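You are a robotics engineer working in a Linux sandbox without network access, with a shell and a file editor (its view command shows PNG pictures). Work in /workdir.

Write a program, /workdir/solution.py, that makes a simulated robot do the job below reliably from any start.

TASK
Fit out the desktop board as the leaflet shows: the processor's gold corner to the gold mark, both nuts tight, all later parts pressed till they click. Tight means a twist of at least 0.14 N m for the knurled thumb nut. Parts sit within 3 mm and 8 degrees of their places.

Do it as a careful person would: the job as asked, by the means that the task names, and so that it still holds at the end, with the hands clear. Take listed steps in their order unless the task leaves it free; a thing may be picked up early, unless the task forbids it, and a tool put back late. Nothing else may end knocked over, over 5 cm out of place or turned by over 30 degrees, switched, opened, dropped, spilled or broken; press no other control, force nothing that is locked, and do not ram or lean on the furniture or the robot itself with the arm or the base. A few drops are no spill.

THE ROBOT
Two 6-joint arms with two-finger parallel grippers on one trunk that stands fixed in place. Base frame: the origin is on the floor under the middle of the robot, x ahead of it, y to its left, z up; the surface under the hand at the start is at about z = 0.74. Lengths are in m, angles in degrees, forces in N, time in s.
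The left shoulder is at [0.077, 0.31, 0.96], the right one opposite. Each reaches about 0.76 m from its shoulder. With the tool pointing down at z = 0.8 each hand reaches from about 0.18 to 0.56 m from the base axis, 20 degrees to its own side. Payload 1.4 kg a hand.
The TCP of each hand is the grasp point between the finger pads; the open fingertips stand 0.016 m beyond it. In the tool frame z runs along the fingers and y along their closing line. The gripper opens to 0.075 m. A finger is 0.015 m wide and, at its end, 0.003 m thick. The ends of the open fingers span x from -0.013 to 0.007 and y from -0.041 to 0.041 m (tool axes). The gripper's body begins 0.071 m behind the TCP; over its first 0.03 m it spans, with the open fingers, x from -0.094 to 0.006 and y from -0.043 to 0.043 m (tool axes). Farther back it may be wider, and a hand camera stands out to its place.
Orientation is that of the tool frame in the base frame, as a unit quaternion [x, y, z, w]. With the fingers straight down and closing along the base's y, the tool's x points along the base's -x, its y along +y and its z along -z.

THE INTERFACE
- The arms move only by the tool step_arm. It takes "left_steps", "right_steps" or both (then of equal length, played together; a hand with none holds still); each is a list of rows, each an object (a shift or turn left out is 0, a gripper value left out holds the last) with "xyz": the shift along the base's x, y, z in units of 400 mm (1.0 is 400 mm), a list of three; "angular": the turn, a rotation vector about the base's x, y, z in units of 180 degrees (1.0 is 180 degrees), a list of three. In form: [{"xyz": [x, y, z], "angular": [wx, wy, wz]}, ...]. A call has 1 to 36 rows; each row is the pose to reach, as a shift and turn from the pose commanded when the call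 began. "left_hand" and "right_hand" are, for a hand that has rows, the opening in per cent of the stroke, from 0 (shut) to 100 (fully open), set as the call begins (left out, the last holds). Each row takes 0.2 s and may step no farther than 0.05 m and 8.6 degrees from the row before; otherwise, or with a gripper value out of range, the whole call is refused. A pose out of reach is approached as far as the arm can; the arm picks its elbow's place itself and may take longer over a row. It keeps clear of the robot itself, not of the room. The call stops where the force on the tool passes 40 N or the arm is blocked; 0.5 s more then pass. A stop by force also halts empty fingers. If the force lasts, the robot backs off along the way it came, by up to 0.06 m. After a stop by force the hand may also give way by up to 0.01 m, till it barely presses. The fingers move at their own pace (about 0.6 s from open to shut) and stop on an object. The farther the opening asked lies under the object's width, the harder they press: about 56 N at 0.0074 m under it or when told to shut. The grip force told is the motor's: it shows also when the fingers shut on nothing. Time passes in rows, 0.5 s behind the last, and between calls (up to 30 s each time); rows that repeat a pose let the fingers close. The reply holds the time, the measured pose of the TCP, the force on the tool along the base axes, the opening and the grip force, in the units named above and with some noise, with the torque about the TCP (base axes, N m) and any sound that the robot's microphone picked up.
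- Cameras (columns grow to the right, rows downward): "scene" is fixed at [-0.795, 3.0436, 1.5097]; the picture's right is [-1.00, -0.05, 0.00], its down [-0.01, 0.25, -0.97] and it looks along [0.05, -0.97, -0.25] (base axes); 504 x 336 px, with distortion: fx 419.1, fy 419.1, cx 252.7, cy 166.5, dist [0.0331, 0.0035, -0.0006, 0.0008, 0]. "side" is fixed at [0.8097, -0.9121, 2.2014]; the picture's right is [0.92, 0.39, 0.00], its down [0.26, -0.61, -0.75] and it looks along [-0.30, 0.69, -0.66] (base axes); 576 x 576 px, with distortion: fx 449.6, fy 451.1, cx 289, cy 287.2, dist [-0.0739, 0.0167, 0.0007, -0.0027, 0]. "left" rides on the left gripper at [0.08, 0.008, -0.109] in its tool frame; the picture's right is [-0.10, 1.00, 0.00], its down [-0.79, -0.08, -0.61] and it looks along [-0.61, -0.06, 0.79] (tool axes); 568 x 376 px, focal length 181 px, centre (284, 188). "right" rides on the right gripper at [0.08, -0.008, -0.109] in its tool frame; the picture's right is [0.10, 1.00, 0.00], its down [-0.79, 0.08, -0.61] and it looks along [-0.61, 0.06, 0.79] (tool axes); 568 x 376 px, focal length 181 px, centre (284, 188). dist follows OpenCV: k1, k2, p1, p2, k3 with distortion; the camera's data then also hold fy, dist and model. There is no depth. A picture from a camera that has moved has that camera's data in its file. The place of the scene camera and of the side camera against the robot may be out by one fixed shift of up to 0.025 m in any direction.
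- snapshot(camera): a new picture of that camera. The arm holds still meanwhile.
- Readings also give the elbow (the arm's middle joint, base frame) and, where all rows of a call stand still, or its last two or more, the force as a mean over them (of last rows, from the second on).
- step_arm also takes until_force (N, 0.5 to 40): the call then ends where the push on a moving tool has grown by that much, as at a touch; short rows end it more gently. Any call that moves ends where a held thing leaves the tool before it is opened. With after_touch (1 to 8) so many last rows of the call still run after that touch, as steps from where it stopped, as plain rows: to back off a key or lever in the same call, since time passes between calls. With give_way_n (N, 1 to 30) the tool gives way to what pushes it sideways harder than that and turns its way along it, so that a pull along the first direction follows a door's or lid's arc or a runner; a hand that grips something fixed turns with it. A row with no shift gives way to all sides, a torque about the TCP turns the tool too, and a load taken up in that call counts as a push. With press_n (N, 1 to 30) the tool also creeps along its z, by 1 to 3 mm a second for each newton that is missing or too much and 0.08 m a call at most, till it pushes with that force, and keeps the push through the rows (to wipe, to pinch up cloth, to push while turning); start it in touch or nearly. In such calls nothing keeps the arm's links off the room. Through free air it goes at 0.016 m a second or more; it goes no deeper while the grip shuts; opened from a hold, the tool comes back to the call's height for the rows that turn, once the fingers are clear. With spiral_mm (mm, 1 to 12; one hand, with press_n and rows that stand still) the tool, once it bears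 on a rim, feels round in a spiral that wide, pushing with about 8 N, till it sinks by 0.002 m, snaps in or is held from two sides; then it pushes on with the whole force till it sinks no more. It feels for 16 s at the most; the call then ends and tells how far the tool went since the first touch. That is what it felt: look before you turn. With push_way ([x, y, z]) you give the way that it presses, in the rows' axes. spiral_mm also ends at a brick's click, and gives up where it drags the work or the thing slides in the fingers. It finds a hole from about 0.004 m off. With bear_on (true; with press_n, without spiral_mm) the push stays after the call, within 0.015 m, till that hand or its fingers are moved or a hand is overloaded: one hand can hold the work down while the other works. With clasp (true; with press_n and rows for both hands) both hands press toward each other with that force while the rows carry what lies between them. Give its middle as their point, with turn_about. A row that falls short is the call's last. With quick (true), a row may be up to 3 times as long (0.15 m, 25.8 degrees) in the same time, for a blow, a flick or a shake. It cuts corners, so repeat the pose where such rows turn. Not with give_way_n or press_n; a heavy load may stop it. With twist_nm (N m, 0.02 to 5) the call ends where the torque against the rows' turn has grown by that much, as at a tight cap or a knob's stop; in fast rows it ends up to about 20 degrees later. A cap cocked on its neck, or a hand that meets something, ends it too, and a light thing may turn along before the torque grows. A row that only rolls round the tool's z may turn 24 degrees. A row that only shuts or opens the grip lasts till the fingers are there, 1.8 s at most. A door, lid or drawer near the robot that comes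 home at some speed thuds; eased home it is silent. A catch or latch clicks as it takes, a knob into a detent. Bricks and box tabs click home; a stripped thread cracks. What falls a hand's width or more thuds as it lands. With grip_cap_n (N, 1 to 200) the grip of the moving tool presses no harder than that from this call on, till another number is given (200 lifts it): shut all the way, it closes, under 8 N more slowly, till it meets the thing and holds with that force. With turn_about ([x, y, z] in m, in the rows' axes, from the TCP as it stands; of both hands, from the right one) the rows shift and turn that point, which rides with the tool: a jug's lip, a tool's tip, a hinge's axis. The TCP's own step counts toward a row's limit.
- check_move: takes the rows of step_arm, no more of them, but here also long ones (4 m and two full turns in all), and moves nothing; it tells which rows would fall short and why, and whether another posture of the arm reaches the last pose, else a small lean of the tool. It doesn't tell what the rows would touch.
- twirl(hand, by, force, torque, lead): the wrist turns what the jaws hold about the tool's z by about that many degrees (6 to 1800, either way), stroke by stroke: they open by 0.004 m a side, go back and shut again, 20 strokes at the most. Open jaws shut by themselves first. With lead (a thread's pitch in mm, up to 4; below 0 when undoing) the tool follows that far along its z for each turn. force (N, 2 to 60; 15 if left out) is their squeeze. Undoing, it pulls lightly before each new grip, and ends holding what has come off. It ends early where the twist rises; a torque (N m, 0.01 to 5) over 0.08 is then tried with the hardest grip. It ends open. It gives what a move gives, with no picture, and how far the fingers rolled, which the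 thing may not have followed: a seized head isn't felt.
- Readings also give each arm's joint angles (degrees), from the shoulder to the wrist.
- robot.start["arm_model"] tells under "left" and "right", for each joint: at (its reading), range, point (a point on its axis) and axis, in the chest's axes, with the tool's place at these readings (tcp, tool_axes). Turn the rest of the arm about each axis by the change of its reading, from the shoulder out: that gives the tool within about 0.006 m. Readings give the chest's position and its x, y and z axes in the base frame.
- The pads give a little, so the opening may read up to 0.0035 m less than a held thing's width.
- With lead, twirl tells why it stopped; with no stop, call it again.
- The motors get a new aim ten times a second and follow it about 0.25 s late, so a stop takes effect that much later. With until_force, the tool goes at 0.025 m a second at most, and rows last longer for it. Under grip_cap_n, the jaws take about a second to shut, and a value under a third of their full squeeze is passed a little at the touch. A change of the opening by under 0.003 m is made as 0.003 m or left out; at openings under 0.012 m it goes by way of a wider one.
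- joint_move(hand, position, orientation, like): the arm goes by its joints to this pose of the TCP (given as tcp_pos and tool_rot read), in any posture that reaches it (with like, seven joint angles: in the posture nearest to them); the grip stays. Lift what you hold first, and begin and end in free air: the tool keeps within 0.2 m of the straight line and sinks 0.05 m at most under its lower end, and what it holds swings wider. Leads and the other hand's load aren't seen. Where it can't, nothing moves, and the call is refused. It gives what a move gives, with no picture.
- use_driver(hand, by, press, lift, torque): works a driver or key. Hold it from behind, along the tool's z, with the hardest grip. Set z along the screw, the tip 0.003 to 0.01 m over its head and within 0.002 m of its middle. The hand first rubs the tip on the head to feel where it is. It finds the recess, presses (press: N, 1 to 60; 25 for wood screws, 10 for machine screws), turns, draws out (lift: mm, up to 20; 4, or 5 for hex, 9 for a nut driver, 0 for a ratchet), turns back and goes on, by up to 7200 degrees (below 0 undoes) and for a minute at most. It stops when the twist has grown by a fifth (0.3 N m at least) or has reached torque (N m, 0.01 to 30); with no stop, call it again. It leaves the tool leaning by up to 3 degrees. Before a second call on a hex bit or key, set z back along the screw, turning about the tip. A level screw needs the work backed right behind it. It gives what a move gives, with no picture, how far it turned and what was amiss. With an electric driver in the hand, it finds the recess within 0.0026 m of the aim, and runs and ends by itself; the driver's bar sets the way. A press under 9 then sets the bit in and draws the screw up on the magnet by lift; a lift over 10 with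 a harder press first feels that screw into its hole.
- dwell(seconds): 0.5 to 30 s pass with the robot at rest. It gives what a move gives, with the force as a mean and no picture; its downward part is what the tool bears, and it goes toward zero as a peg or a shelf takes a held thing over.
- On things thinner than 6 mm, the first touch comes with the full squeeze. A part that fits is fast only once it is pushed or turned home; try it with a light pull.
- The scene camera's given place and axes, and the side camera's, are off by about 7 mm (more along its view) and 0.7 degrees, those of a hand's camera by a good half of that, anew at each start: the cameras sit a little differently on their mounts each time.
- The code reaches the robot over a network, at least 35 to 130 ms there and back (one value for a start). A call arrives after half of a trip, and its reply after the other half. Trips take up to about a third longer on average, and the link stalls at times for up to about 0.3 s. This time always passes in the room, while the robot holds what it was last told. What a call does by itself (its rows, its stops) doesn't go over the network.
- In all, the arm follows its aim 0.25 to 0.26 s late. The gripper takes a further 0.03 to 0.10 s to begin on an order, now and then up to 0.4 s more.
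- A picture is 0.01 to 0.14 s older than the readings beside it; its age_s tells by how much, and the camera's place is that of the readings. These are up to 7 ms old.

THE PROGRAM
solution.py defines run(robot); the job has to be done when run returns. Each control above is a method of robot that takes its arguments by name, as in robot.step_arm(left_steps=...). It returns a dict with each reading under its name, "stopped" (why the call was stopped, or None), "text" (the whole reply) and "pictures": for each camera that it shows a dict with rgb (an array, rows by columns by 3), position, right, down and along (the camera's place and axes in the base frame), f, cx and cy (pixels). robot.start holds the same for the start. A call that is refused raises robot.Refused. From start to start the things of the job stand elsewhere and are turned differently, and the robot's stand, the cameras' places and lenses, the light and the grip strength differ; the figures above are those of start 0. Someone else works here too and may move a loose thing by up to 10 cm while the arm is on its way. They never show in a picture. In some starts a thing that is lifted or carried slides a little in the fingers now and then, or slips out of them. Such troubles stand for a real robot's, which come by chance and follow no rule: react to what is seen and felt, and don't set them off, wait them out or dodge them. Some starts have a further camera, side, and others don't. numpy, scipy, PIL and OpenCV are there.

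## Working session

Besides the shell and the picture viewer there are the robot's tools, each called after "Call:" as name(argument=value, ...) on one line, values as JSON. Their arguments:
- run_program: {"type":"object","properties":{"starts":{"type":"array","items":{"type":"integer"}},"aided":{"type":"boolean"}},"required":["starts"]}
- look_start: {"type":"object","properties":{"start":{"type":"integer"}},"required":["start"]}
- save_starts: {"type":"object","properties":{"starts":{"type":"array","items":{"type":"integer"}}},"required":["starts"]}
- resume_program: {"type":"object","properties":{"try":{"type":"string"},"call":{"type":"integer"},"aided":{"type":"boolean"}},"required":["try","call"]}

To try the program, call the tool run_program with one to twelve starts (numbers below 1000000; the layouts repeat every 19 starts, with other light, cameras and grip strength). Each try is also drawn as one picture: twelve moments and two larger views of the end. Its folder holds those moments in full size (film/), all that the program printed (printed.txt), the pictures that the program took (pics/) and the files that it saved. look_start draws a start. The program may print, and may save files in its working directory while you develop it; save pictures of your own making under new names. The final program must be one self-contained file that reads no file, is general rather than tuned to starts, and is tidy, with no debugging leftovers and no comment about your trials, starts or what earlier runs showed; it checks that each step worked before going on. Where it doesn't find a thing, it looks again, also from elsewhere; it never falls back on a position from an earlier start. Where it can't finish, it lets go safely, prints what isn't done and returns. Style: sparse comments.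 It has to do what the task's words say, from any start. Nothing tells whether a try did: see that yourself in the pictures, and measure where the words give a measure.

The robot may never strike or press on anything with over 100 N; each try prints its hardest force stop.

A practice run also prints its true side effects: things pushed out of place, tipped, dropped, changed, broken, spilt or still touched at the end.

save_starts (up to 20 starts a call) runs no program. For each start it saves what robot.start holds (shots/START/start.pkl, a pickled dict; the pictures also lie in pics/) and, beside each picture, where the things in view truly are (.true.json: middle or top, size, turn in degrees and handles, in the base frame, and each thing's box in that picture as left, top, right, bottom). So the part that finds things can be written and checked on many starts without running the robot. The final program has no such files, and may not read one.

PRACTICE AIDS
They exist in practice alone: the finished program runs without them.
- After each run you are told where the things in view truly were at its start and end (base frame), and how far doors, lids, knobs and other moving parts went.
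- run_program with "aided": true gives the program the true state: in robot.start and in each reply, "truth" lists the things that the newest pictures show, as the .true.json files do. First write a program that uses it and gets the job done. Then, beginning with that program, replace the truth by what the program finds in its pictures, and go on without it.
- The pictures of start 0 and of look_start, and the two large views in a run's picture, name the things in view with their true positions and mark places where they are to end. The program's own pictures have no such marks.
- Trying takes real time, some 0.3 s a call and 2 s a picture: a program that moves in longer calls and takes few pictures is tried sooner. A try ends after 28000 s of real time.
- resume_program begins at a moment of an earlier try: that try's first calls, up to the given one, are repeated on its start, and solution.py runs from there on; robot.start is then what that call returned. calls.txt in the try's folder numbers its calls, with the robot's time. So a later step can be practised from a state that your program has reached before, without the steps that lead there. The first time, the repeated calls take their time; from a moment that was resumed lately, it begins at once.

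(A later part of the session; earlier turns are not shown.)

```bash
cd /workdir; cat src/l_plan.py src/i_kinds.py
```

```text
# ---------------------------------------------------------------- planning

PICKING, HANDING, LETTING_GO = 0.008, 0.012, 0.005
STAND_OFF, HAND_OVER = 0.05, 2.5


def meeting_poses(side):
    """Poses of the giving hand in the air between the two arms."""
    draw = np.random.default_rng(0).uniform
    q = draw((-58, 0, -45, -70, -70, -110), (-20, 60, 50, 75, 70, 110), (120000, 6)) * DEG * (SIDE[side], 1, 1, 1, 1, 1)
    T = fk(side, q)
    return T[(abs(T[:, :3, 3] - (0.39, 0, 0.93)) < (0.08, 0.1, 0.08)).all(1) & (T[:, 2, 2] < 0.35)][:5000]


MEETINGS = {side: meeting_poses(side) for side in SIDE}


def in_view(kind, load, eyes, hands, terrain=None):
    """For each camera's place, the share of a part that it sees past some hands, given as pose and opening."""
    marks, normals = apply(load, kind.skin.points[::7]), kind.skin.normals[::7] @ load[:3, :3].T
    back = eyes[:, None] - marks
    ray = marks[:, None] + back[:, :, None] * np.geomspace(0.02, 0.8, 14)[:, None]
    free = np.all([np.minimum(*hand_distance(apply(inv(tool), ray), opening)).min(2) > 0 for tool, opening in hands], 0)
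    if terrain is not None:
        free &= (ray[..., 2] > terrain.height(ray)).all(2)
    facing = np.maximum((back * normals).sum(2) / norm(back) / norm(normals), 0)
    return (facing * free).mean(1) / np.maximum(facing.mean(1), np.sqrt(0.25 * facing.mean(1)))


def rate_stations(cal, side, grasps, poses, terrain, slack, loose=None, slant=0.55, extra=0):
    """For each grasp the cost of holding the part at the best of some poses, and which pose that is.

    In a seat the fingertips need room both ways: opened, and squeezed into the part's outline."""
    cost = np.full((len(poses), len(grasps)), np.inf, np.float32)
    upward = np.float32(poses[:, 2, :3]) @ np.float32(grasps.G[:, 1:3, :3]).transpose(1, 2, 0)
    pairs = np.argwhere((upward[1] < 0.05) & (abs(upward[0]) < slant))
    for at, held in [batch.T for batch in np.array_split(pairs, 1 + len(pairs) // 6000)]:
        tools, width = poses[at] @ inv(grasps.G[held]), grasps.width[held]
        room = cal.reach(side, tools)[1]
        ok = np.flatnonzero(room > 0.5 * DEG)
        gaps = [width[ok] + slack] + [np.maximum(width[ok] - 0.003, 0)] * (slack == LETTING_GO)
        tips = np.min([terrain.clearance(shifted(tools[ok], 0.0012 * Z), opened(FINGER_BALLS[:40], gap)) for gap in gaps], 0)
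        ok, tips = ok[tips >= 0], tips[tips >= 0]
        fingers = opened(FINGER_BALLS, width[ok] + slack)
        near = terrain.clearance(shifted(tools[ok], 0.003 * Z), fingers)
        far = np.minimum(terrain.clearance(tools[ok], BODY_BALLS), terrain.clearance(tools[ok], opened(SLIDER_BALLS, width[ok] + slack)))
        total = 2 * lack(room[ok], 9 * DEG) + 2 * lack(near, 0.006) + 2 * lack(far, 0.016) + 0.6 * (1 + tools[ok, 2, 2])
        total += 6 * lack(room[ok], 3.5 * DEG)
        if slack == LETTING_GO:
            eye = (tools[ok] @ cal.mount(side))[:, 2, 3] - poses[at[ok], 2, 3]
            total += 3 * lack(tips, 0.0038) + 3 * lack(near, 0.004) + 3 * lack(eye, 0.09)
        if loose is not None:
            total += 8 * lack(np.minimum(loose.clearance(tools[ok], fingers), loose.clearance(tools[ok], BODY_BALLS) - 0.006), 0.013)
        cost[at[ok], held[ok]] = np.where((near > -0.0007) & (far > 0.003), total, np.inf)
    cost += np.reshape(extra, (-1, 1))
    return cost.min(0), cost.argmin(0)


def rate_seats(cal, side, grasps, seats, terrain):
    lean, short = norm(seats[:, 2, :2] - seats[0, 2, :2]), norm(seats[:, :3, 3] - seats[0, :3, 3]) > 0
    return rate_stations(cal, side, grasps, seats, terrain, LETTING_GO, extra=1.5 * short + 10 * lean)


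def hands_apart(first, second):
    """The least distance between two hands that hold one part, with a discount on that of their bodies."""
    gaps = []
    for one, other in ((first, second), (second, first)):
        M = np.float32(one.G @ inv(other.G))
        balls = [opened(FINGER_BALLS[:12], other.width), opened(FINGER_BALLS[::3], other.width + HANDING),
                 opened(FINGER_BALLS[1::3], other.width + HANDING), opened(SLIDER_BALLS[::3], other.width + HANDING)]
        width = np.float32(one.width)[:, None]
        fingers, body = hand_distance(apply(M, np.float32(np.concatenate(balls, 1)[..., :3])), width, HANDING)
        bodies = np.minimum(*hand_distance(apply(M, np.float32(BODY_BALLS[::2, :3])), width, HANDING)) - BODY_BALLS[::2, 3]
        gaps += [fingers.min(1), body.min(1) / 2.5, bodies.min(1) / 2.5]
    return np.min(gaps, 0)


def rate_pairs(first, second):
    facing = (first.G[:, 2, :3] * second.G[:, 2, :3]).sum(1)
    cost, ok = np.full(len(facing), np.inf), np.flatnonzero(facing < 0.55)
    if len(ok):
        gap = hands_apart(first[ok], second[ok])
        cost[ok] = np.where(gap > 0.0022, HAND_OVER + 6 * lack(gap, 0.007) + 2 * np.maximum(facing[ok], 0), np.inf)
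    return cost


def varied(cost, most):
    """Some of the cheaper choices, not all alike."""
    noisy = cost - 0.7 * np.random.default_rng(0).gumbel(size=len(cost))
    chosen = np.union1d(np.argsort(noisy)[:most], np.argsort(cost)[:most // 10])
    return chosen[np.isfinite(cost[chosen])]


class Step:
    """A grasp of one arm and what comes next: the seat, or the meeting at which the other arm takes over."""

    def __init__(self, side, grasp, cost, meeting=None, taker=None):
        self.side, self.grasp, self.cost, self.meeting, self.taker = side, grasp, cost, meeting, taker


class Planner:
    """Finds the grasps by which a part gets to its seat: one, or two or three with hand-overs in the air."""

    def __init__(self, cal, kind, grasps, seats, terrain):
        self.cal, self.kind, self.grasps, self.seats, self.terrain = cal, kind, grasps, seats, terrain
        self.ends = {side: rate_seats(cal, side, grasps, seats, terrain)[0] + grasps.cost for side in SIDE}
        self.relays = {}

    def takers(self, side, relayed):
        """Grasps with the cost of all that follows them: the seating, or else one more hand-over."""
        if not relayed:
            chosen = varied(self.ends[side], 250)
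            return self.grasps[chosen], self.ends[side][chosen]
        if side not in self.relays:
            middle, last = varied(self.grasps.cost, 300), varied(self.ends[OTHER[side]], 70)
            i, j = np.indices((len(middle), len(last))).reshape(2, -1)
            cost = rate_pairs(self.grasps[middle[i]], self.grasps[last[j]]) + self.ends[OTHER[side]][last[j]]
            cost = cost.reshape(len(middle), -1).min(1, initial=np.inf) + self.grasps.cost[middle] + 1
            self.relays[side] = self.grasps[middle], cost
        return self.relays[side]

    def meeting(self, side, given, taken):
        """The cost of the best pose in the air for a hand-over, and the giver's pose there."""
        givers, across = MEETINGS[side], given.G[0] @ inv(taken.G[0])
        ready = across @ pose(p=-STAND_OFF * Z)
        eye = (ready @ self.cal.mount(OTHER[side]))[None, :3, 3]
        seen = in_view(self.kind, given.G[0], eye, [(np.eye(4), given.width[0]), (ready, taken.width[0] + HANDING)])[0]
        if seen < 0.25:
            return np.inf, None
        takers = givers @ across
        qa, qb = self.cal.reach(side, givers), self.cal.reach(OTHER[side], takers)
        backed = self.cal.reach(OTHER[side], takers @ pose(p=-STAND_OFF * Z))[1]
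        room = np.min([qa[1], qb[1], backed, 72 * DEG - abs(qb[0][:, 0])], 0)
        cost = 2 * lack(room, 35 * DEG) + 0.3 * (2 + givers[:, 2, 2] + takers[:, 2, 2]) + abs(givers[:, 2, 3] - 0.87) * 4
        cost += 5 * lack(seen, 0.8) + 3 * lack(np.minimum(givers[:, 0, 3], takers[:, 0, 3]) - 0.28, 0.1)
        ok = np.argsort(np.where(room > 7 * DEG, cost, np.inf))[:min(120, (room > 7 * DEG).sum())]
        links = link_balls(side, qa[0][ok]), link_balls(OTHER[side], qb[0][ok])
        gaps = [norm(links[0][:, :, None] - links[1][:, None]).min((1, 2)) - 2 * LINK_RADIUS]
        for tools, balls in ((givers[ok], links[1]), (takers[ok], links[0])):
            gaps += [np.minimum(*hand_distance(apply(inv(tools), balls), 0.075)).min(1) - LINK_RADIUS,
                     self.terrain.clearance(shifted(tools, -0.01 * Z), hand_balls(0.075))]
        ok = ok[np.min(gaps, 0) > 0.02]
        return (cost[ok[0]], givers[ok[0]]) if len(ok) else (np.inf, None)

    def best(self, starts):
        """The best first step. starts: for each arm the grasps it can begin with, their costs, and those of seating."""
        best = Step(None, None, np.inf)
        for side, (grasps, cost, seating) in starts.items():
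            k = np.argmin(cost + seating)
            if cost[k] + seating[k] < best.cost:
                best = Step(side, grasps[[k]], cost[k] + seating[k])
        for relayed in (False, True):
            for side, (grasps, cost, _) in starts.items():
                if cost.min() + (HAND_OVER + 1.5) * (1 + relayed) < best.cost:
                    chosen = varied(cost, 250)
                    best = self.handing(side, grasps[chosen], cost[chosen], *self.takers(OTHER[side], relayed), best)
        return best

    def handing(self, side, givers, before, takers, after, best):
        total = (before[:, None] + after).ravel()
        order = np.argsort(total)[:np.isfinite(total).sum()]
        for first in range(0, len(order), 2500):
            batch = order[first:first + 2500]
            if total[batch[0]] + HAND_OVER + 1 > best.cost:
                break
            i, j = np.divmod(batch, len(after))
            cost = total[batch] + rate_pairs(givers[i], takers[j])
            for k in varied(cost, 10):
                if cost[k] + 0.6 < best.cost:
                    extra, meeting = self.meeting(side, givers[i[[k]]], takers[j[[k]]])
                    if cost[k] + extra < best.cost:
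                        best = Step(side, givers[i[[k]]], cost[k] + extra, meeting, takers[j[[k]]])
        return best


# ---------------------------------------------------------------- the leaflet

RESTS = {'up': np.eye(3), 'front': ry(-np.pi / 2), 'back': ry(np.pi / 2), 'left': rx(-np.pi / 2), 'right': rx(np.pi / 2),
         'down': rx(np.pi)}


HOMES = {'memory stick': (0, (-75.5, 33.8, 6), (-75.5, 80.3, 6)), 'video card': (0, (144.5, -6.5, 6)), 'clock cell': (0, (78.4, -81.8, 5)),
         'processor': (1, (-36, 67, 12.7)), 'socket frame': (1, (-29, -60, 12.7)), 'stick drive': (1, (43, 51.5, 12.7)),
         'drive heat sink': (1, (47, -59, 12.7))}


DIAGONALS = [(1, 2, angle) for angle in (-35, -25, 25, 35)]
LEANS, JUST_INSIDE = (-26, -18, -10, 0, 10, 18, 26), 0.0034


class Kind:
    """A kind of part. turns: how often it fits in a full turn. entry: its height over the seat at the first touch.

    Its rests are named after the side that lies below, the usual ones before the bar. body: its shape for grasps.
    skews: slanted grasps that hold it. plain: its look without fine ribs. tab: which of its solids can be pinched alone.
    leans: the angles at which it may be let go just inside its seat, for a press to bring it home.
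    shown: what can be seen of it in its foam. A broad part lies flat in its seat."""

    def __init__(self, name, solids, seats, turns, entry, rests, body=None, skews=(), plain=None, tab=None, leans=(), shown=None):
        self.name, self.model, self.turns, self.entry = name, Model(solids), turns, entry * MM
        self.seats = [pose(p=np.array(seat) * MM) for seat in seats]
        self.skin, self.radius = Skin(self.model), norm(self.model.high - self.model.middle)
        self.rests = {name: RESTS[name] for name in rests.replace('|', '').split()}
        self.clicks = name not in ('processor', 'socket frame', 'cooler', 'thumb nut')
        self.stop = 0.005 if name == 'thumb nut' else 0
        self.broad = np.ptp(self.model.corners[self.model.corners[:, 2] < self.model.low[2] + MM], axis=0)[:2].min() > 0.0138
        self.at_home = Kind(name, shown, seats, turns, entry, rests) if shown else self
        self.usual = rests.split('|')[0].split()
        self.body, self.skews = body or [solid for solid in solids if solid.hard], skews
        self.plain, self.tab = Model(plain) if plain else self.model, tab and solids[tab]
        self.twins = pose(rz(np.arange(turns or 24) * 2 * np.pi / (turns or 24)))
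        tipped = [pose(ry(a), (-0.0017 * np.sin(a), 0, self.model.high[0] * abs(np.sin(a)) + self.entry - JUST_INSIDE)) @ self.twins
                  for a in np.radians(leans)]
        self.seatings = np.vstack([self.twins] + tipped)
        self.hull = np.vstack([solid.corners for solid in self.body] + [self.skin.points[::4]])

    def apart(self, A, B):
        """The distance and the angle between two poses, as far as they can be told apart."""
        turned = A[:3, :3].T @ B[:3, :3]
        cosine = (np.einsum('nij,ij->n', self.twins[:, :3, :3], turned).max() - 1) / 2 if self.turns else turned[2, 2]
        return norm(apply(A, self.model.middle) - apply(B, self.model.middle)), np.arccos(np.clip(cosine, -1, 1))

    def lying(self, rest, yaw, at):
        """Poses on a rest, with the part's middle over the given points and its lowest corner on their level."""
        R = RESTS[rest]
        drop = ((self.model.corners - self.model.middle) @ R[2]).min()
        R = rz(yaw) @ R
        return pose(R, at - drop * Z - R @ self.model.middle)


def leaflet():
    return [
        [Kind('processor', processor(), [(*SOCKET, 3)], 1, 2.7, 'up |', [box(40, 40, (0, 7), SILVER)])],
        [Kind('socket frame', socket_frame(), [(*SOCKET, 0)], 2, 5.7, 'up |', [box(74, 58, (0, 8), RED)])],
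        [Kind('cooler', cooler(), [(*SOCKET, 10)], 2, 17.5, 'up | front')],
        [Kind('thumb nut', nut(), [(*at, 17) for at in STUDS], 0, 14.5, 'up | front down')],
        [Kind('fan', fan(), [(*SOCKET, 40)], 4, 3.5, 'up | down')],
        [Kind('square heat sink', square_sink(), [(62, 38, 1.5)], 4, 2.5, 'up | front down', [box(36, 36, (0, 15), GOLD)]),
         Kind('long heat sink', long_sink(), [(-109, 18, 1), (-109, -48, 1)], 2, 2.5, 'front | up down', [box(14, 56, (0, 24), GREY)],
              plain=long_sink_outline())],
        [Kind('clock cell', cell(), [(18, 50, 1)], 2, 7.5, 'up | front', shown=cell_top()),
         Kind('stick drive', drive(), [(14, -20, 2)], 1, 7, 'up |', leans=LEANS)],
        [Kind('drive heat sink', drive_sink(), [(14, -20, 5.5)], 2, 3.5, 'up | front', leans=LEANS)],
        [Kind('memory stick', memory(), [(-42, 86, 1.5), (-42, 106, 1.5)], 1, 4.5, 'up | left right')],
        [Kind('security module', security(), [(104, 66, 1.2)], 2, 5, 'front | up left down', None, DIAGONALS),
         Kind('buzzer', buzzer(), [(104, 102, 1)], 0, 3.3, 'front | up down'),
         Kind('start button', start_button(), [(62, 98, 1.2)], 2, 5, 'front | up left down', None, DIAGONALS),
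         Kind('wireless module', wireless(), [(58, -14, 1.2)], 2, 5, 'front | up left', None, DIAGONALS)],
        [Kind('network card', network_card(), [(54, -70, 1.2)], 1, 5, 'front | back up', tab=3)],
        [Kind('video card', video_card(), [(108, -50, 1.2)], 1, 5, 'up | front back', tab=2)]]


class Part:
    """One part: its pose, if known. Its state is home, loose, held, astray on the board, or seated."""

    def __init__(self, kind, number):
        self.kind, self.model, homes = kind, kind.model, HOMES.get(kind.name)
        self.home, self.state = homes and (homes[0], homes[1 + number]), 'home' if homes else 'loose'
        self.T, self.last, self.trust, self.fast = None, None, 0, False
        self.seat, self.turns, self.presses, self.decoys = kind.seats[number], 0, 0, []

    def lose(self, place):
        self.T, self.last, self.state, self.trust = None, place, 'loose', 0

    @property
    def sight(self):
        return self.kind.at_home if self.state == 'home' else self.kind

    @property
    def middle(self):
        return apply(self.T, self.model.middle)
```

```bash
cd /workdir; cat x15.py; cat x9.py x11.py x14.py; cat src/z_dev.py; cat tools/ed.py tools/sum.py tools/ev.py
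```

```text
def run(robot):
    job=begin(robot);h=job.hands['left'];h.stay();q=h.q.copy();T0=fk('left',q);point=apply(T0,ANCHOR)-.02*Z
    def say(tag): print(tag,(h.q/DEG).round(1),mmdeg(difference(fk('left',h.q),T0)).round(1),h.peak,h.reply['stopped'],h.clicks)
    def pic(n):
        ims=[cv2.resize(x.picture().pixels[::-1,::-1,::-1][a:a+80,b:b+80],None,fx=5,fy=5,interpolation=cv2.INTER_CUBIC) for x,a,b in((h,175,243),(h.other,275,122))];cv2.imwrite('k%d.png'%n,np.vstack(ims))
    h.push(10,point,q);say('push');pic(0);mid=h.aim;band=friction('left',q)[1]
    for k,amp in enumerate((.8,1.2,1.8)):
        S=np.array([[1,0,1,1,1,1],[-1,0,-1,-1,-1,-1],[1,0,-1,1,-1,1],[-1,0,1,-1,1,-1]])
        h.play([mid+amp*band*s for s in list(S)*2 for _ in (0,1)]+[mid]);say('dither %.1f'%amp);pic(k+1)
    h.relax(point)
def run(robot):
    job=begin(robot)
    guard(job,lambda:(job.survey(),save(job,'after_survey'),whole(job)))
def run(robot):
    job=begin(robot)
    guard(job,lambda:(job.survey(),save(job,'after_survey'),whole(job,('proc','square','long','clock','stick','drive h'),budget=130)))
def run(robot):
    job=begin(robot)
    guard(job,lambda:(job.survey(),save(job,'after_survey'),whole(job,('mem','secu','buzz','start','wire','netw','video'),budget=170)))

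import pickle, time, os, traceback, resource
np.set_printoptions(precision=2, suppress=True, linewidth=170)
class Budget(BaseException): pass
BEGAN = time.time(); LIMIT = []; LOG = []; NOW = [0, 0]; SHOTS = []
class Spy:
    def __init__(s, robot, n=0): s._r, s.start, s.Refused, s.n = robot, robot.start, robot.Refused, n
    def __getattr__(s, name):
        def call(**kw):
            s.n += 1
            if LIMIT and s.n > LIMIT[0]: LIMIT.clear(); s.n -= 1; raise Budget()
            r = getattr(s._r, name)(**kw)
            if name == 'snapshot': TRUTH[:] = (lambda t: t['things'] if isinstance(t, dict) else t)(r.get('truth') or [])
            NOW[:] = s.n, r.get('t', NOW[1])
            t = ' | '.join(x for x in extra(r).split(' | ') if 'allow a turn' not in x and 'so far' not in x).replace('; the commanded pose is now the measured one','') if name != 'snapshot' else ''
            if t: note('!!', t[:300])
            LOG.append((s.n, name, {k: v for k, v in kw.items() if 'steps' not in k}, {k: v for k, v in r.items() if k != 'pictures'}))
            return r
        return call
    def __reduce__(s): return (int, (s.n,))
def extra(r):
    return ' | '.join(l for l in r['text'].split('\n') if not re.match(r'(t:|chest|(left|right)[_ ](tcp_pos|tool_rot|ft_|grip_w|finger_f|joint|elbow|mean))', l))
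def plain(o): return {k: v for k, v in o.__dict__.items()}
import sys,types
def _register():
    m=sys.modules['sol']=types.ModuleType('sol');m.__dict__.update(globals())
    for c in list(globals().values()):
        if isinstance(c,type) and c.__module__==__name__: c.__module__='sol'
        if isinstance(c,types.FunctionType) and c.__module__==__name__: c.__module__='sol'
def dump(o,name): _register();pickle.dump(o,open(name,'wb'))
class _Load(pickle.Unpickler):
    def find_class(s,m,n): return globals()[n] if m in('sol','__main__') and n in globals() else super().find_class(m,n)
def undump(name): _register();return _Load(open(name,'rb')).load()
def mmdeg(d): return np.r_[d[:3]*1e3,d[3:]/DEG]

def fmt(a):
    if isinstance(a,list) and a and isinstance(a[0],float): return ' '.join('%.1f'%x for x in a)+';'
    if isinstance(a,(list,tuple)): return '('+' '.join(fmt(x) for x in a)+')'
    if isinstance(a,np.ndarray):
        if a.shape==(4,4): return 'at%s z%s y%s'%((a[:3,3]*1e3).round().astype(int),a[:3,2].round(2),a[:3,1].round(2))
        if a.shape==(6,) and a.dtype.kind=='i': return ''.join('+' if x>0 else '-' for x in a)
        if a.shape==(6,): return str(mmdeg(a).round(1))
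        return str((a*1e3).round(1))+'mm' if a.dtype.kind=='f' and abs(a).max()<.09 else str(a.round(2))
    if isinstance(a,(float,np.floating)): return '%.1fmm'%(a*1e3) if 0<abs(a)<.09 else '%.2f'%a if abs(a)<20 else '%.0f'%a
    return str(a)
RUNS=[];TRUTH=[]
NAMES={'processor':'processor','socket frame':'frame','cooler':'finned','thumb nut':'nut','fan':'cooler fan','memory stick':'memory','start button':'start','security module':'secur'}
def err(part,T):
    th=TRUTH
    if not th: return ''
    m=apply(T,part.model.middle);th=[t for t in th if NAMES.get(part.kind.name,part.kind.name) in t['name']]
    if not th: return 'E?'
    t=min(th,key=lambda t:norm(m-t['centre']))
    return 'E(%.0f %.0f %.0f t%.0f/%.0f)'%(*(m-t['centre'])*1e3,np.arccos(np.clip(T[2,2],-1,1))/DEG,t['tilt'])
def note(*a,view=None,show=()):
    if a[0]=='run': return RUNS.append(a[1:]+(NOW[0],))
    open('notes.txt','a').write('%d %.0fs '%tuple(NOW)+' '.join(fmt(x) for x in a)+'\n')
    if view is not None: SHOTS.append((NOW[0],a[0],dict(plain(view),hand=None,backdrop=None,strange=None,blocked=None,pixels=cv2.imencode('.jpg',view.pixels,[1,94,cv2.IMWRITE_JPEG_SAMPLING_FACTOR,cv2.IMWRITE_JPEG_SAMPLING_FACTOR_444])[1]),[([k.name for k in JOB[0].kinds if k.model is m],T) for m,T in show]))
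JOB=[]
def save(job,name='state',logs=True):
    lib=job.library;job.library={};sc=job.scene
    if sc:
        for v in sc.views: v.backdrop=v.strange=None
        keep=sc.views,sc.floor;sc.floor=None
        if name!='after_survey': sc.views=[]
    dump(job,name+'.pkl');job.library=lib
    if sc: sc.views,sc.floor=keep
    if SHOTS or LOG: dump((SHOTS,LOG,RUNS),'log_%05d.pkl'%NOW[0]);SHOTS.clear();LOG.clear();RUNS.clear()
    note('saved',name,'cpu %.0f'%time.process_time(),'rss %d'%(resource.getrusage(0).ru_maxrss>>10))
def logs(run,a=0,b=99999):
    import glob
    out=[[],[],[]];first=0
    for f in sorted(glob.glob(glob.glob('/workdir/runs/%s*'%run)[0]+'/log_*.pkl')):
        last=int(f[-9:-4])
        if last>=a and first<=b:
            for o,x in zip(out,undump(f)): o+=x
        first=last
    return out
def resume(robot,path):
    KINDS=leaflet();job=undump(path);spy=Spy(robot,job.hands['left'].robot);JOB[:]=[job]
    for h in job.hands.values(): h.robot=spy
    for k in job.kinds:
        new=[n for st in KINDS for n in st if n.name==k.name][0];k.__dict__.update(new.__dict__)
    for p in job.scene.parts: p.model=p.kind.model;p.__dict__.setdefault('presses',0)
    job.scene.floor=Terrain([(BOARD,job.scene.board)]+job.scene.pads)
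    for h in job.hands.values(): h.__dict__.setdefault('adrift',False);h.__dict__.setdefault('board',None)
    return job
def begin(robot):
    job=Job(Spy(robot));JOB[:]=[job];return job
def shot(view,name): cv2.imwrite(name+'.png',view.pixels[::-1,::-1,::-1])

def guard(job,f):
    import traceback
    try: f()
    except Exception as e: note('EXC',traceback.format_exc()[-500:] if not isinstance(e,Stuck) else repr(e));print('EXC',repr(e)[:200],NOW)
    save(job)
def nth(job,name,k):
    kind=[q for q in job.kinds if q.name==name][0];return [p for p in job.scene.parts if p.kind is kind][k]

def whole(job,names=None,skip=(),budget=210,minutes=85):
    res=[]
    for step in job.steps:
        parts=[p for p in job.scene.parts if p.kind in step]
        for part in parts+parts[:1]*bool(step[0].stop):
            kind=part.kind;k=[p for p in parts if p.kind is kind].index(part)
            if names and not any(kind.name.startswith(n) for n in names) and part.state!='seated':
                job.scene.walls.append((kind.model,job.scene.board@part.seat));continue
            if part.fast or kind.name in skip or time.time()>BEGAN+minutes*60: continue
            note('=====',kind.name,k);t=NOW[0];LIMIT[:]=[t+budget+(160 if kind.stop else 0)]
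            try: job.fit_part(part)
            except (Exception,Budget) as e: note('EXC',traceback.format_exc()[-600:] if not isinstance(e,(Stuck,Budget)) else repr(e))
            LIMIT.clear();ok=part.fast or job.waits(part);res.append('%s:%d'%(kind.name[:4] if ok else kind.name[:4].upper(),NOW[0]-t))
            if not ok:
                note('FAILED',kind.name)
                for h in job.hands.values():
                    if h.part is not None:
                        try: h.glide(shifted(h.tool,.02*Z));job.lay_down(h)
                        except Exception as e:
                            note('DROPPED',repr(e))
                            if h.part is not None: h.part.lose(None);h.part=None
                            h.grip(.075)
                if kind.name=='cooler': skip=skip+('thumb nut','fan')
                if kind.name=='thumb nut': skip=skip+('thumb nut',)
            save(job,'after_'+kind.name.replace(' ','_')+str(k or ''),False)
    job.withdraw();note('RESULT',' '.join(res));print(' '.join(res));save(job)
def sub(f,a,b,n=1):
    s=open('/workdir/src/'+f).read();assert a in s,(f,a);open('/workdir/src/'+f,'w').write(s.replace(a,b) if n==0 else s.replace(a,b,n))
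def between(f,a,b,new):
    s=open('/workdir/src/'+f).read();i=s.index(a);j=s.index(b,i+1) if b else len(s);open('/workdir/src/'+f,'w').write(s[:i]+new+s[j:])
# sum.py RUNPREFIX [part-prefix]: one line per part
import sys,glob,re
tab={}
for run in sorted(glob.glob('/workdir/runs/%s*'%sys.argv[1])):
    s=run.split('start')[1];cur=None
    for l in open(run+'/notes.txt'):
        m=re.match(r'(\d+) \d+s (.*)',l)
        if not m: continue
        n,t=int(m[1]),m[2]
        if t.startswith('====='): cur=[s,n,'',n];tab.setdefault(t[6:-2],[]).append(cur);continue
        if cur is None: continue
        cur[3]=n
        for k,c in(('pick ','P'),('shut ','s'),('hand over','H'),('peck','k'),('lay down','L'),('SLIP','<SLIP>'),('STUCK','!'),('FAILED',' FAIL'),('pressed','p'),('refind','r'),('stock','S'),('plan inf','i'),('DROPPED','<DROP>'),('pad ','d'),('no click','n')):
            if t.startswith(k): cur[2]+=c
        if t.startswith('!!') and('blocked' in t or 'passed its limit' in t) and 'torque' not in t: cur[2]+='#'
        if 'thud' in t: cur[2]+='T'
for k,v in tab.items():
    if len(sys.argv)>2 and not k.startswith(sys.argv[2]): continue
    print(k+':',' | '.join('%s@%d+%d %s'%(s,a,b-a,re.sub(r'(.)\1{2,}',lambda m:m[1]+str(len(m[0])),e)) for s,a,e,b in v))
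# ev.py RUN from to [keys] : compact events
import sys,glob,re
run=glob.glob('/workdir/runs/%s*'%sys.argv[1])[0];a,b=int(sys.argv[2]),int(sys.argv[3]);keys=tuple(sys.argv[4].split(',')) if len(sys.argv)>4 else ('examine','pick','again','shut','hand over','peck','no click','sits','pressed','STUCK','!!','SLIP','lay','in hand')
def c(t):
    t=re.sub(r' +',' ',t).replace('[ ','[').replace(' ]',']').replace('. ',' ').replace('.]',']').replace('mm','').replace('-0 ','0 ').replace('-0]','0]')
    t=re.sub(r'(?<![\d])0\.(\d)',r'.\1',t)
    return t
last=None;ih=[]
for l in open(run+'/notes.txt'):
    m=re.match(r'(\d+) \d+s (.*)',l)
    if not m or not a<=int(m[1])<=b or not m[2].startswith(keys): continue
    t=c(m[2])
    if t==last: continue
    last=t
    if t.startswith('in hand'):
        if ih and not '!' in t: continue
        ih=[1];t='ih'+t[7:]
    elif not t.startswith(('peck','no click')): ih=[]
    if t.startswith('hand over'): t='HO '+t.split()[2]+' w,d,gap '+' '.join(t.split()[-3:])
    if t.startswith('examine'): t='ex '+t[t.index('('):].replace('at[','[')
    if t.startswith('again'): t=re.sub(r' \[[^]]*\]$','',t)
    print(m[1],t[:110])
```

```bash
cd /workdir; python3 tools/sum.py 042 | cut -c1-200; du -sh runs; df -h /workdir | tail -1; nproc; free -g
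```

```text
memory stick: 76@46+37 Pskk | 76@83+35 Psk | 77@65+30 Psk | 77@95+32 Psk | 78@42+42 Ps | 78@84+31 Psk | 79@61+29 Psk | 79@90+55 Psknk | 80@53+34 Psk | 80@87+30 Psk | 81@56+28 Psk | 81@84+26 Ps | 82@41
security module: 76@118+176 PsHsHs#!LPsHsHskknkk#nk FAILL | 77@127+176 PsHsHskknknk3 FAILL | 78@115+176 PPsHskkn#3p#4pPs FAILL | 79@145+28 Ps | 80@117+51 PsHsHsk | 81@110+142 PsHsk##k!LPsHsHsk# | 82@1
buzzer: 76@294+170 iPsiPsLr11S!PsHsHsHs!LP FAIL | 77@303+170 r3S3iPiPiPiPiP!rr FAIL | 78@291+71 PsHHsHsk | 79@173+176 PPr4PsHsHsH!LPsHsk#n FAILL | 80@168+80 PsHHskk | 81@252+98 PsHsHsH!LPsHsk | 82@246
start button: 76@464+56 PsHsHsk | 77@473+170 iiPsHsHs#T!<SLIP>rPsPsPsPPs!r3S FAIL | 78@362+55 PsHsk | 79@349+71 PPsHsk | 80@248+45 PsHs | 81@350+112 PsH3!LPsHsHsHsk# | 82@320+44 PsHsk | 83@224+65 PsHs
wireless module: 76@520+162 Ps<SLIP>rPsHs#4k##k#HsHsk | 77@643+41 PsHs | 78@417+39 PsHs | 79@420+51 PsHs | 80@293+54 PsHs | 81@462+42 PsHsk | 82@364+57 PsHs | 83@289+49 PsHs | 84@492+170 r3iPrPrrP3!rr
network card: 76@682+56 PsHsk | 77@684+45 PsHsk | 78@456+63 PPsHsk | 79@471+46 PsHsk | 80@347+170 PsHskk<SLIP>rrS3 FAIL | 81@504+78 PPsHsknp | 82@421+164 PsH3!LPsHsk4 | 83@338+41 PsHsk | 84@662+65 rPs
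video card: 76@738+75 PsH!LPsHsk | 77@729+51 PsHsk | 78@519+75 PsH!LPPsHsk | 79@517+72 PsH!LPPsHsk | 80@517+177 PsH!LPsHHsHsk4 FAILL | 81@582+82 PsH!LPsHsk | 82@585+68 PsHskp | 83@379+171 Ps<SLIP>rrP5
5.7G	runs
/dev/vda        252G  7.7G   74G  10% /
2
               total        used        free      shared  buff/cache   available
Mem:               3           0           3           0           0           3
Swap:              0           0           0
```

```bash
cd /workdir; ls runs/045_start76 runs/045_start76/film | head -40; python3 -c "
import cv2,numpy as np
ims=[cv2.imread('runs/045_start76/k%d.png'%k) for k in range(3)]
cv2.imwrite('v/a.png',np.hstack(ims))"; python3 tools/ev.py 042_start76 118 294 | head -70
```

```text
runs/045_start76:
calls.txt
film
film.png
k0.png
k1.png
k2.png
pics
printed.txt
solution.py

runs/045_start76/film:
00_0s.png
01_23s.png
02_57s.png
03_79s.png
04_111s.png
05_168s.png
06_199s.png
07_253s.png
08_301s.png
09_356s.png
10_452s.png
11_524s.png
121 ex ((1.05 .83 .87) (.70 .62 .63)) [348 245 749] z[.49 -.87 0] y[-.87 -.49 0] E?
121 pick security module left at[359 226 761] z[.08 -.15 -.99] y[.87 .49 0] 18.0 34.0 11.6
124 again 1.08/.96/1.0 [.7 1.9 -.5 .2 .2 1] E?
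127 again 1.01/.94/1.0 [.7 1.2 -.5 0 .1 1.4] E?
130 again 1.00/.95/1.0 [.7 1.8 -.6 0 .3 1.4] E?
132 shut 17.3 [18] 56
134 ih .85/.92/1.0 [-1.1 -.6 -.1 -.1 .9 -.3]
136 HO left w,d,gap 8.0 20.0 [5.2]
138 again .79/.89/1.0! [7.6 -2.2 .5 .5 1.3 -.3] E?
140 shut 7.2 [8] 56
144 ih .89/.67/.8 [-1 .1 -.3 0 -.1 0]
146 ih .58/.76/.8! [-1.7 -.1 2.1 .4 2.1 -.2]
146 HO right w,d,gap 18.0 14.0 [6.8]
148 again .47/.44/.9! [-8 -1.9 -.9 -2 -.4 5.6] E?
150 shut 16.8 [18] 56
154 ih .94/.88/1.0! [3.2 .2 6.6 -.1 -5.4 1.3]
155 !! stopped in row 22 (left hand): the force on the tool passed its limit at 40 N (the readings are from after 
157 STUCK the left arm met something on its way
159 lay down at[512 214 745] z[0 0 1] y[0 1 0] at[509 215 747] z[.01 0 1] y[0 1 0]
163 ex ((.97 .88 .83)) [514 213 749] z[1 .02 -.02] y[.02 -1 .01] E?
163 pick security module left at[536 214 760] z[.16 0 -.99] y[-.02 1 -.01] 18.0 34.0 11.9
166 again .96/.91/1.0 [.3 1.9 0 0 .4 -1.4] E?
169 again .95/.92/1.0 [0 .3 -.2 0 .2 -1.1] E?
172 again .90/.85/1.0 [.6 2.4 -.1 .1 .2 -1.2] E?
175 again .93/.87/1.0 [.5 2.9 -.1 .1 .2 -1.1] E?
177 shut 17.3 [18] 56
179 ih .82/.89/1.0 [.2 -1 .7 0 -.2 -.7]
181 HO left w,d,gap 8.0 20.0 [5.6]
183 again .82/.93/1.0! [5.6 -1.5 .5 -1.7 .6 1.3] E?
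185 shut 7.4 [8] 56
189 ih .73/.94/.8 [-.7 .1 -.1 .1 -.6 -.1]
191 ih .34/.90/.7! [-1.6 -.2 2 -1.3 10.3 .7]
191 HO right w,d,gap 18.0 14.0 [5.5]
193 again .65/.80/.9! [-8.5 -1.1 -.6 .6 .8 -.1] E?
195 shut 17.0 [18] 56
199 ih .83/.86/1.0 [-1 -.1 1.6 0 -3 0]
206 ih .73/.88/.9! [-2.4 -.5 3.1 4.3 -.7 2.7]
214 peck .5 [.3 .2 5.2 .1 -.3 -.6] 16.0 E?
224 peck -1.4 [.1 .1 4.4 -.2 -.1 .6] 15.5 E?
236 no click None [-.3 -.4 4.3 1 -1.8 -.2] 14.9 E?
251 peck 1.1 [4 -.8 5.8 -.5 -.9 0] 16.7 E?
262 peck .4 [.6 .2 5.1 -.4 -.6 .4] 15.9 E?
270 !! stopped in row 8 (left hand): the arm was blocked
275 ih .54/.83/.8 [.7 .1 -2.4 -.3 1.7 .6]
275 no click None [13.4 -6.6 -.5 -.5 -5.1 .2] 9.5 E?
282 ih .54/.76/.9! [1.5 .3 -2.7 -.6 7.3 1.7]
287 peck -1.1 [0 -.8 4.6 .1 .1 .3] 14.1 E?
292 lay down at[512 214 745] z[0 0 1] y[0 1 0] at[510 214 747] z[.01 0 1] y[0 1 0]
```

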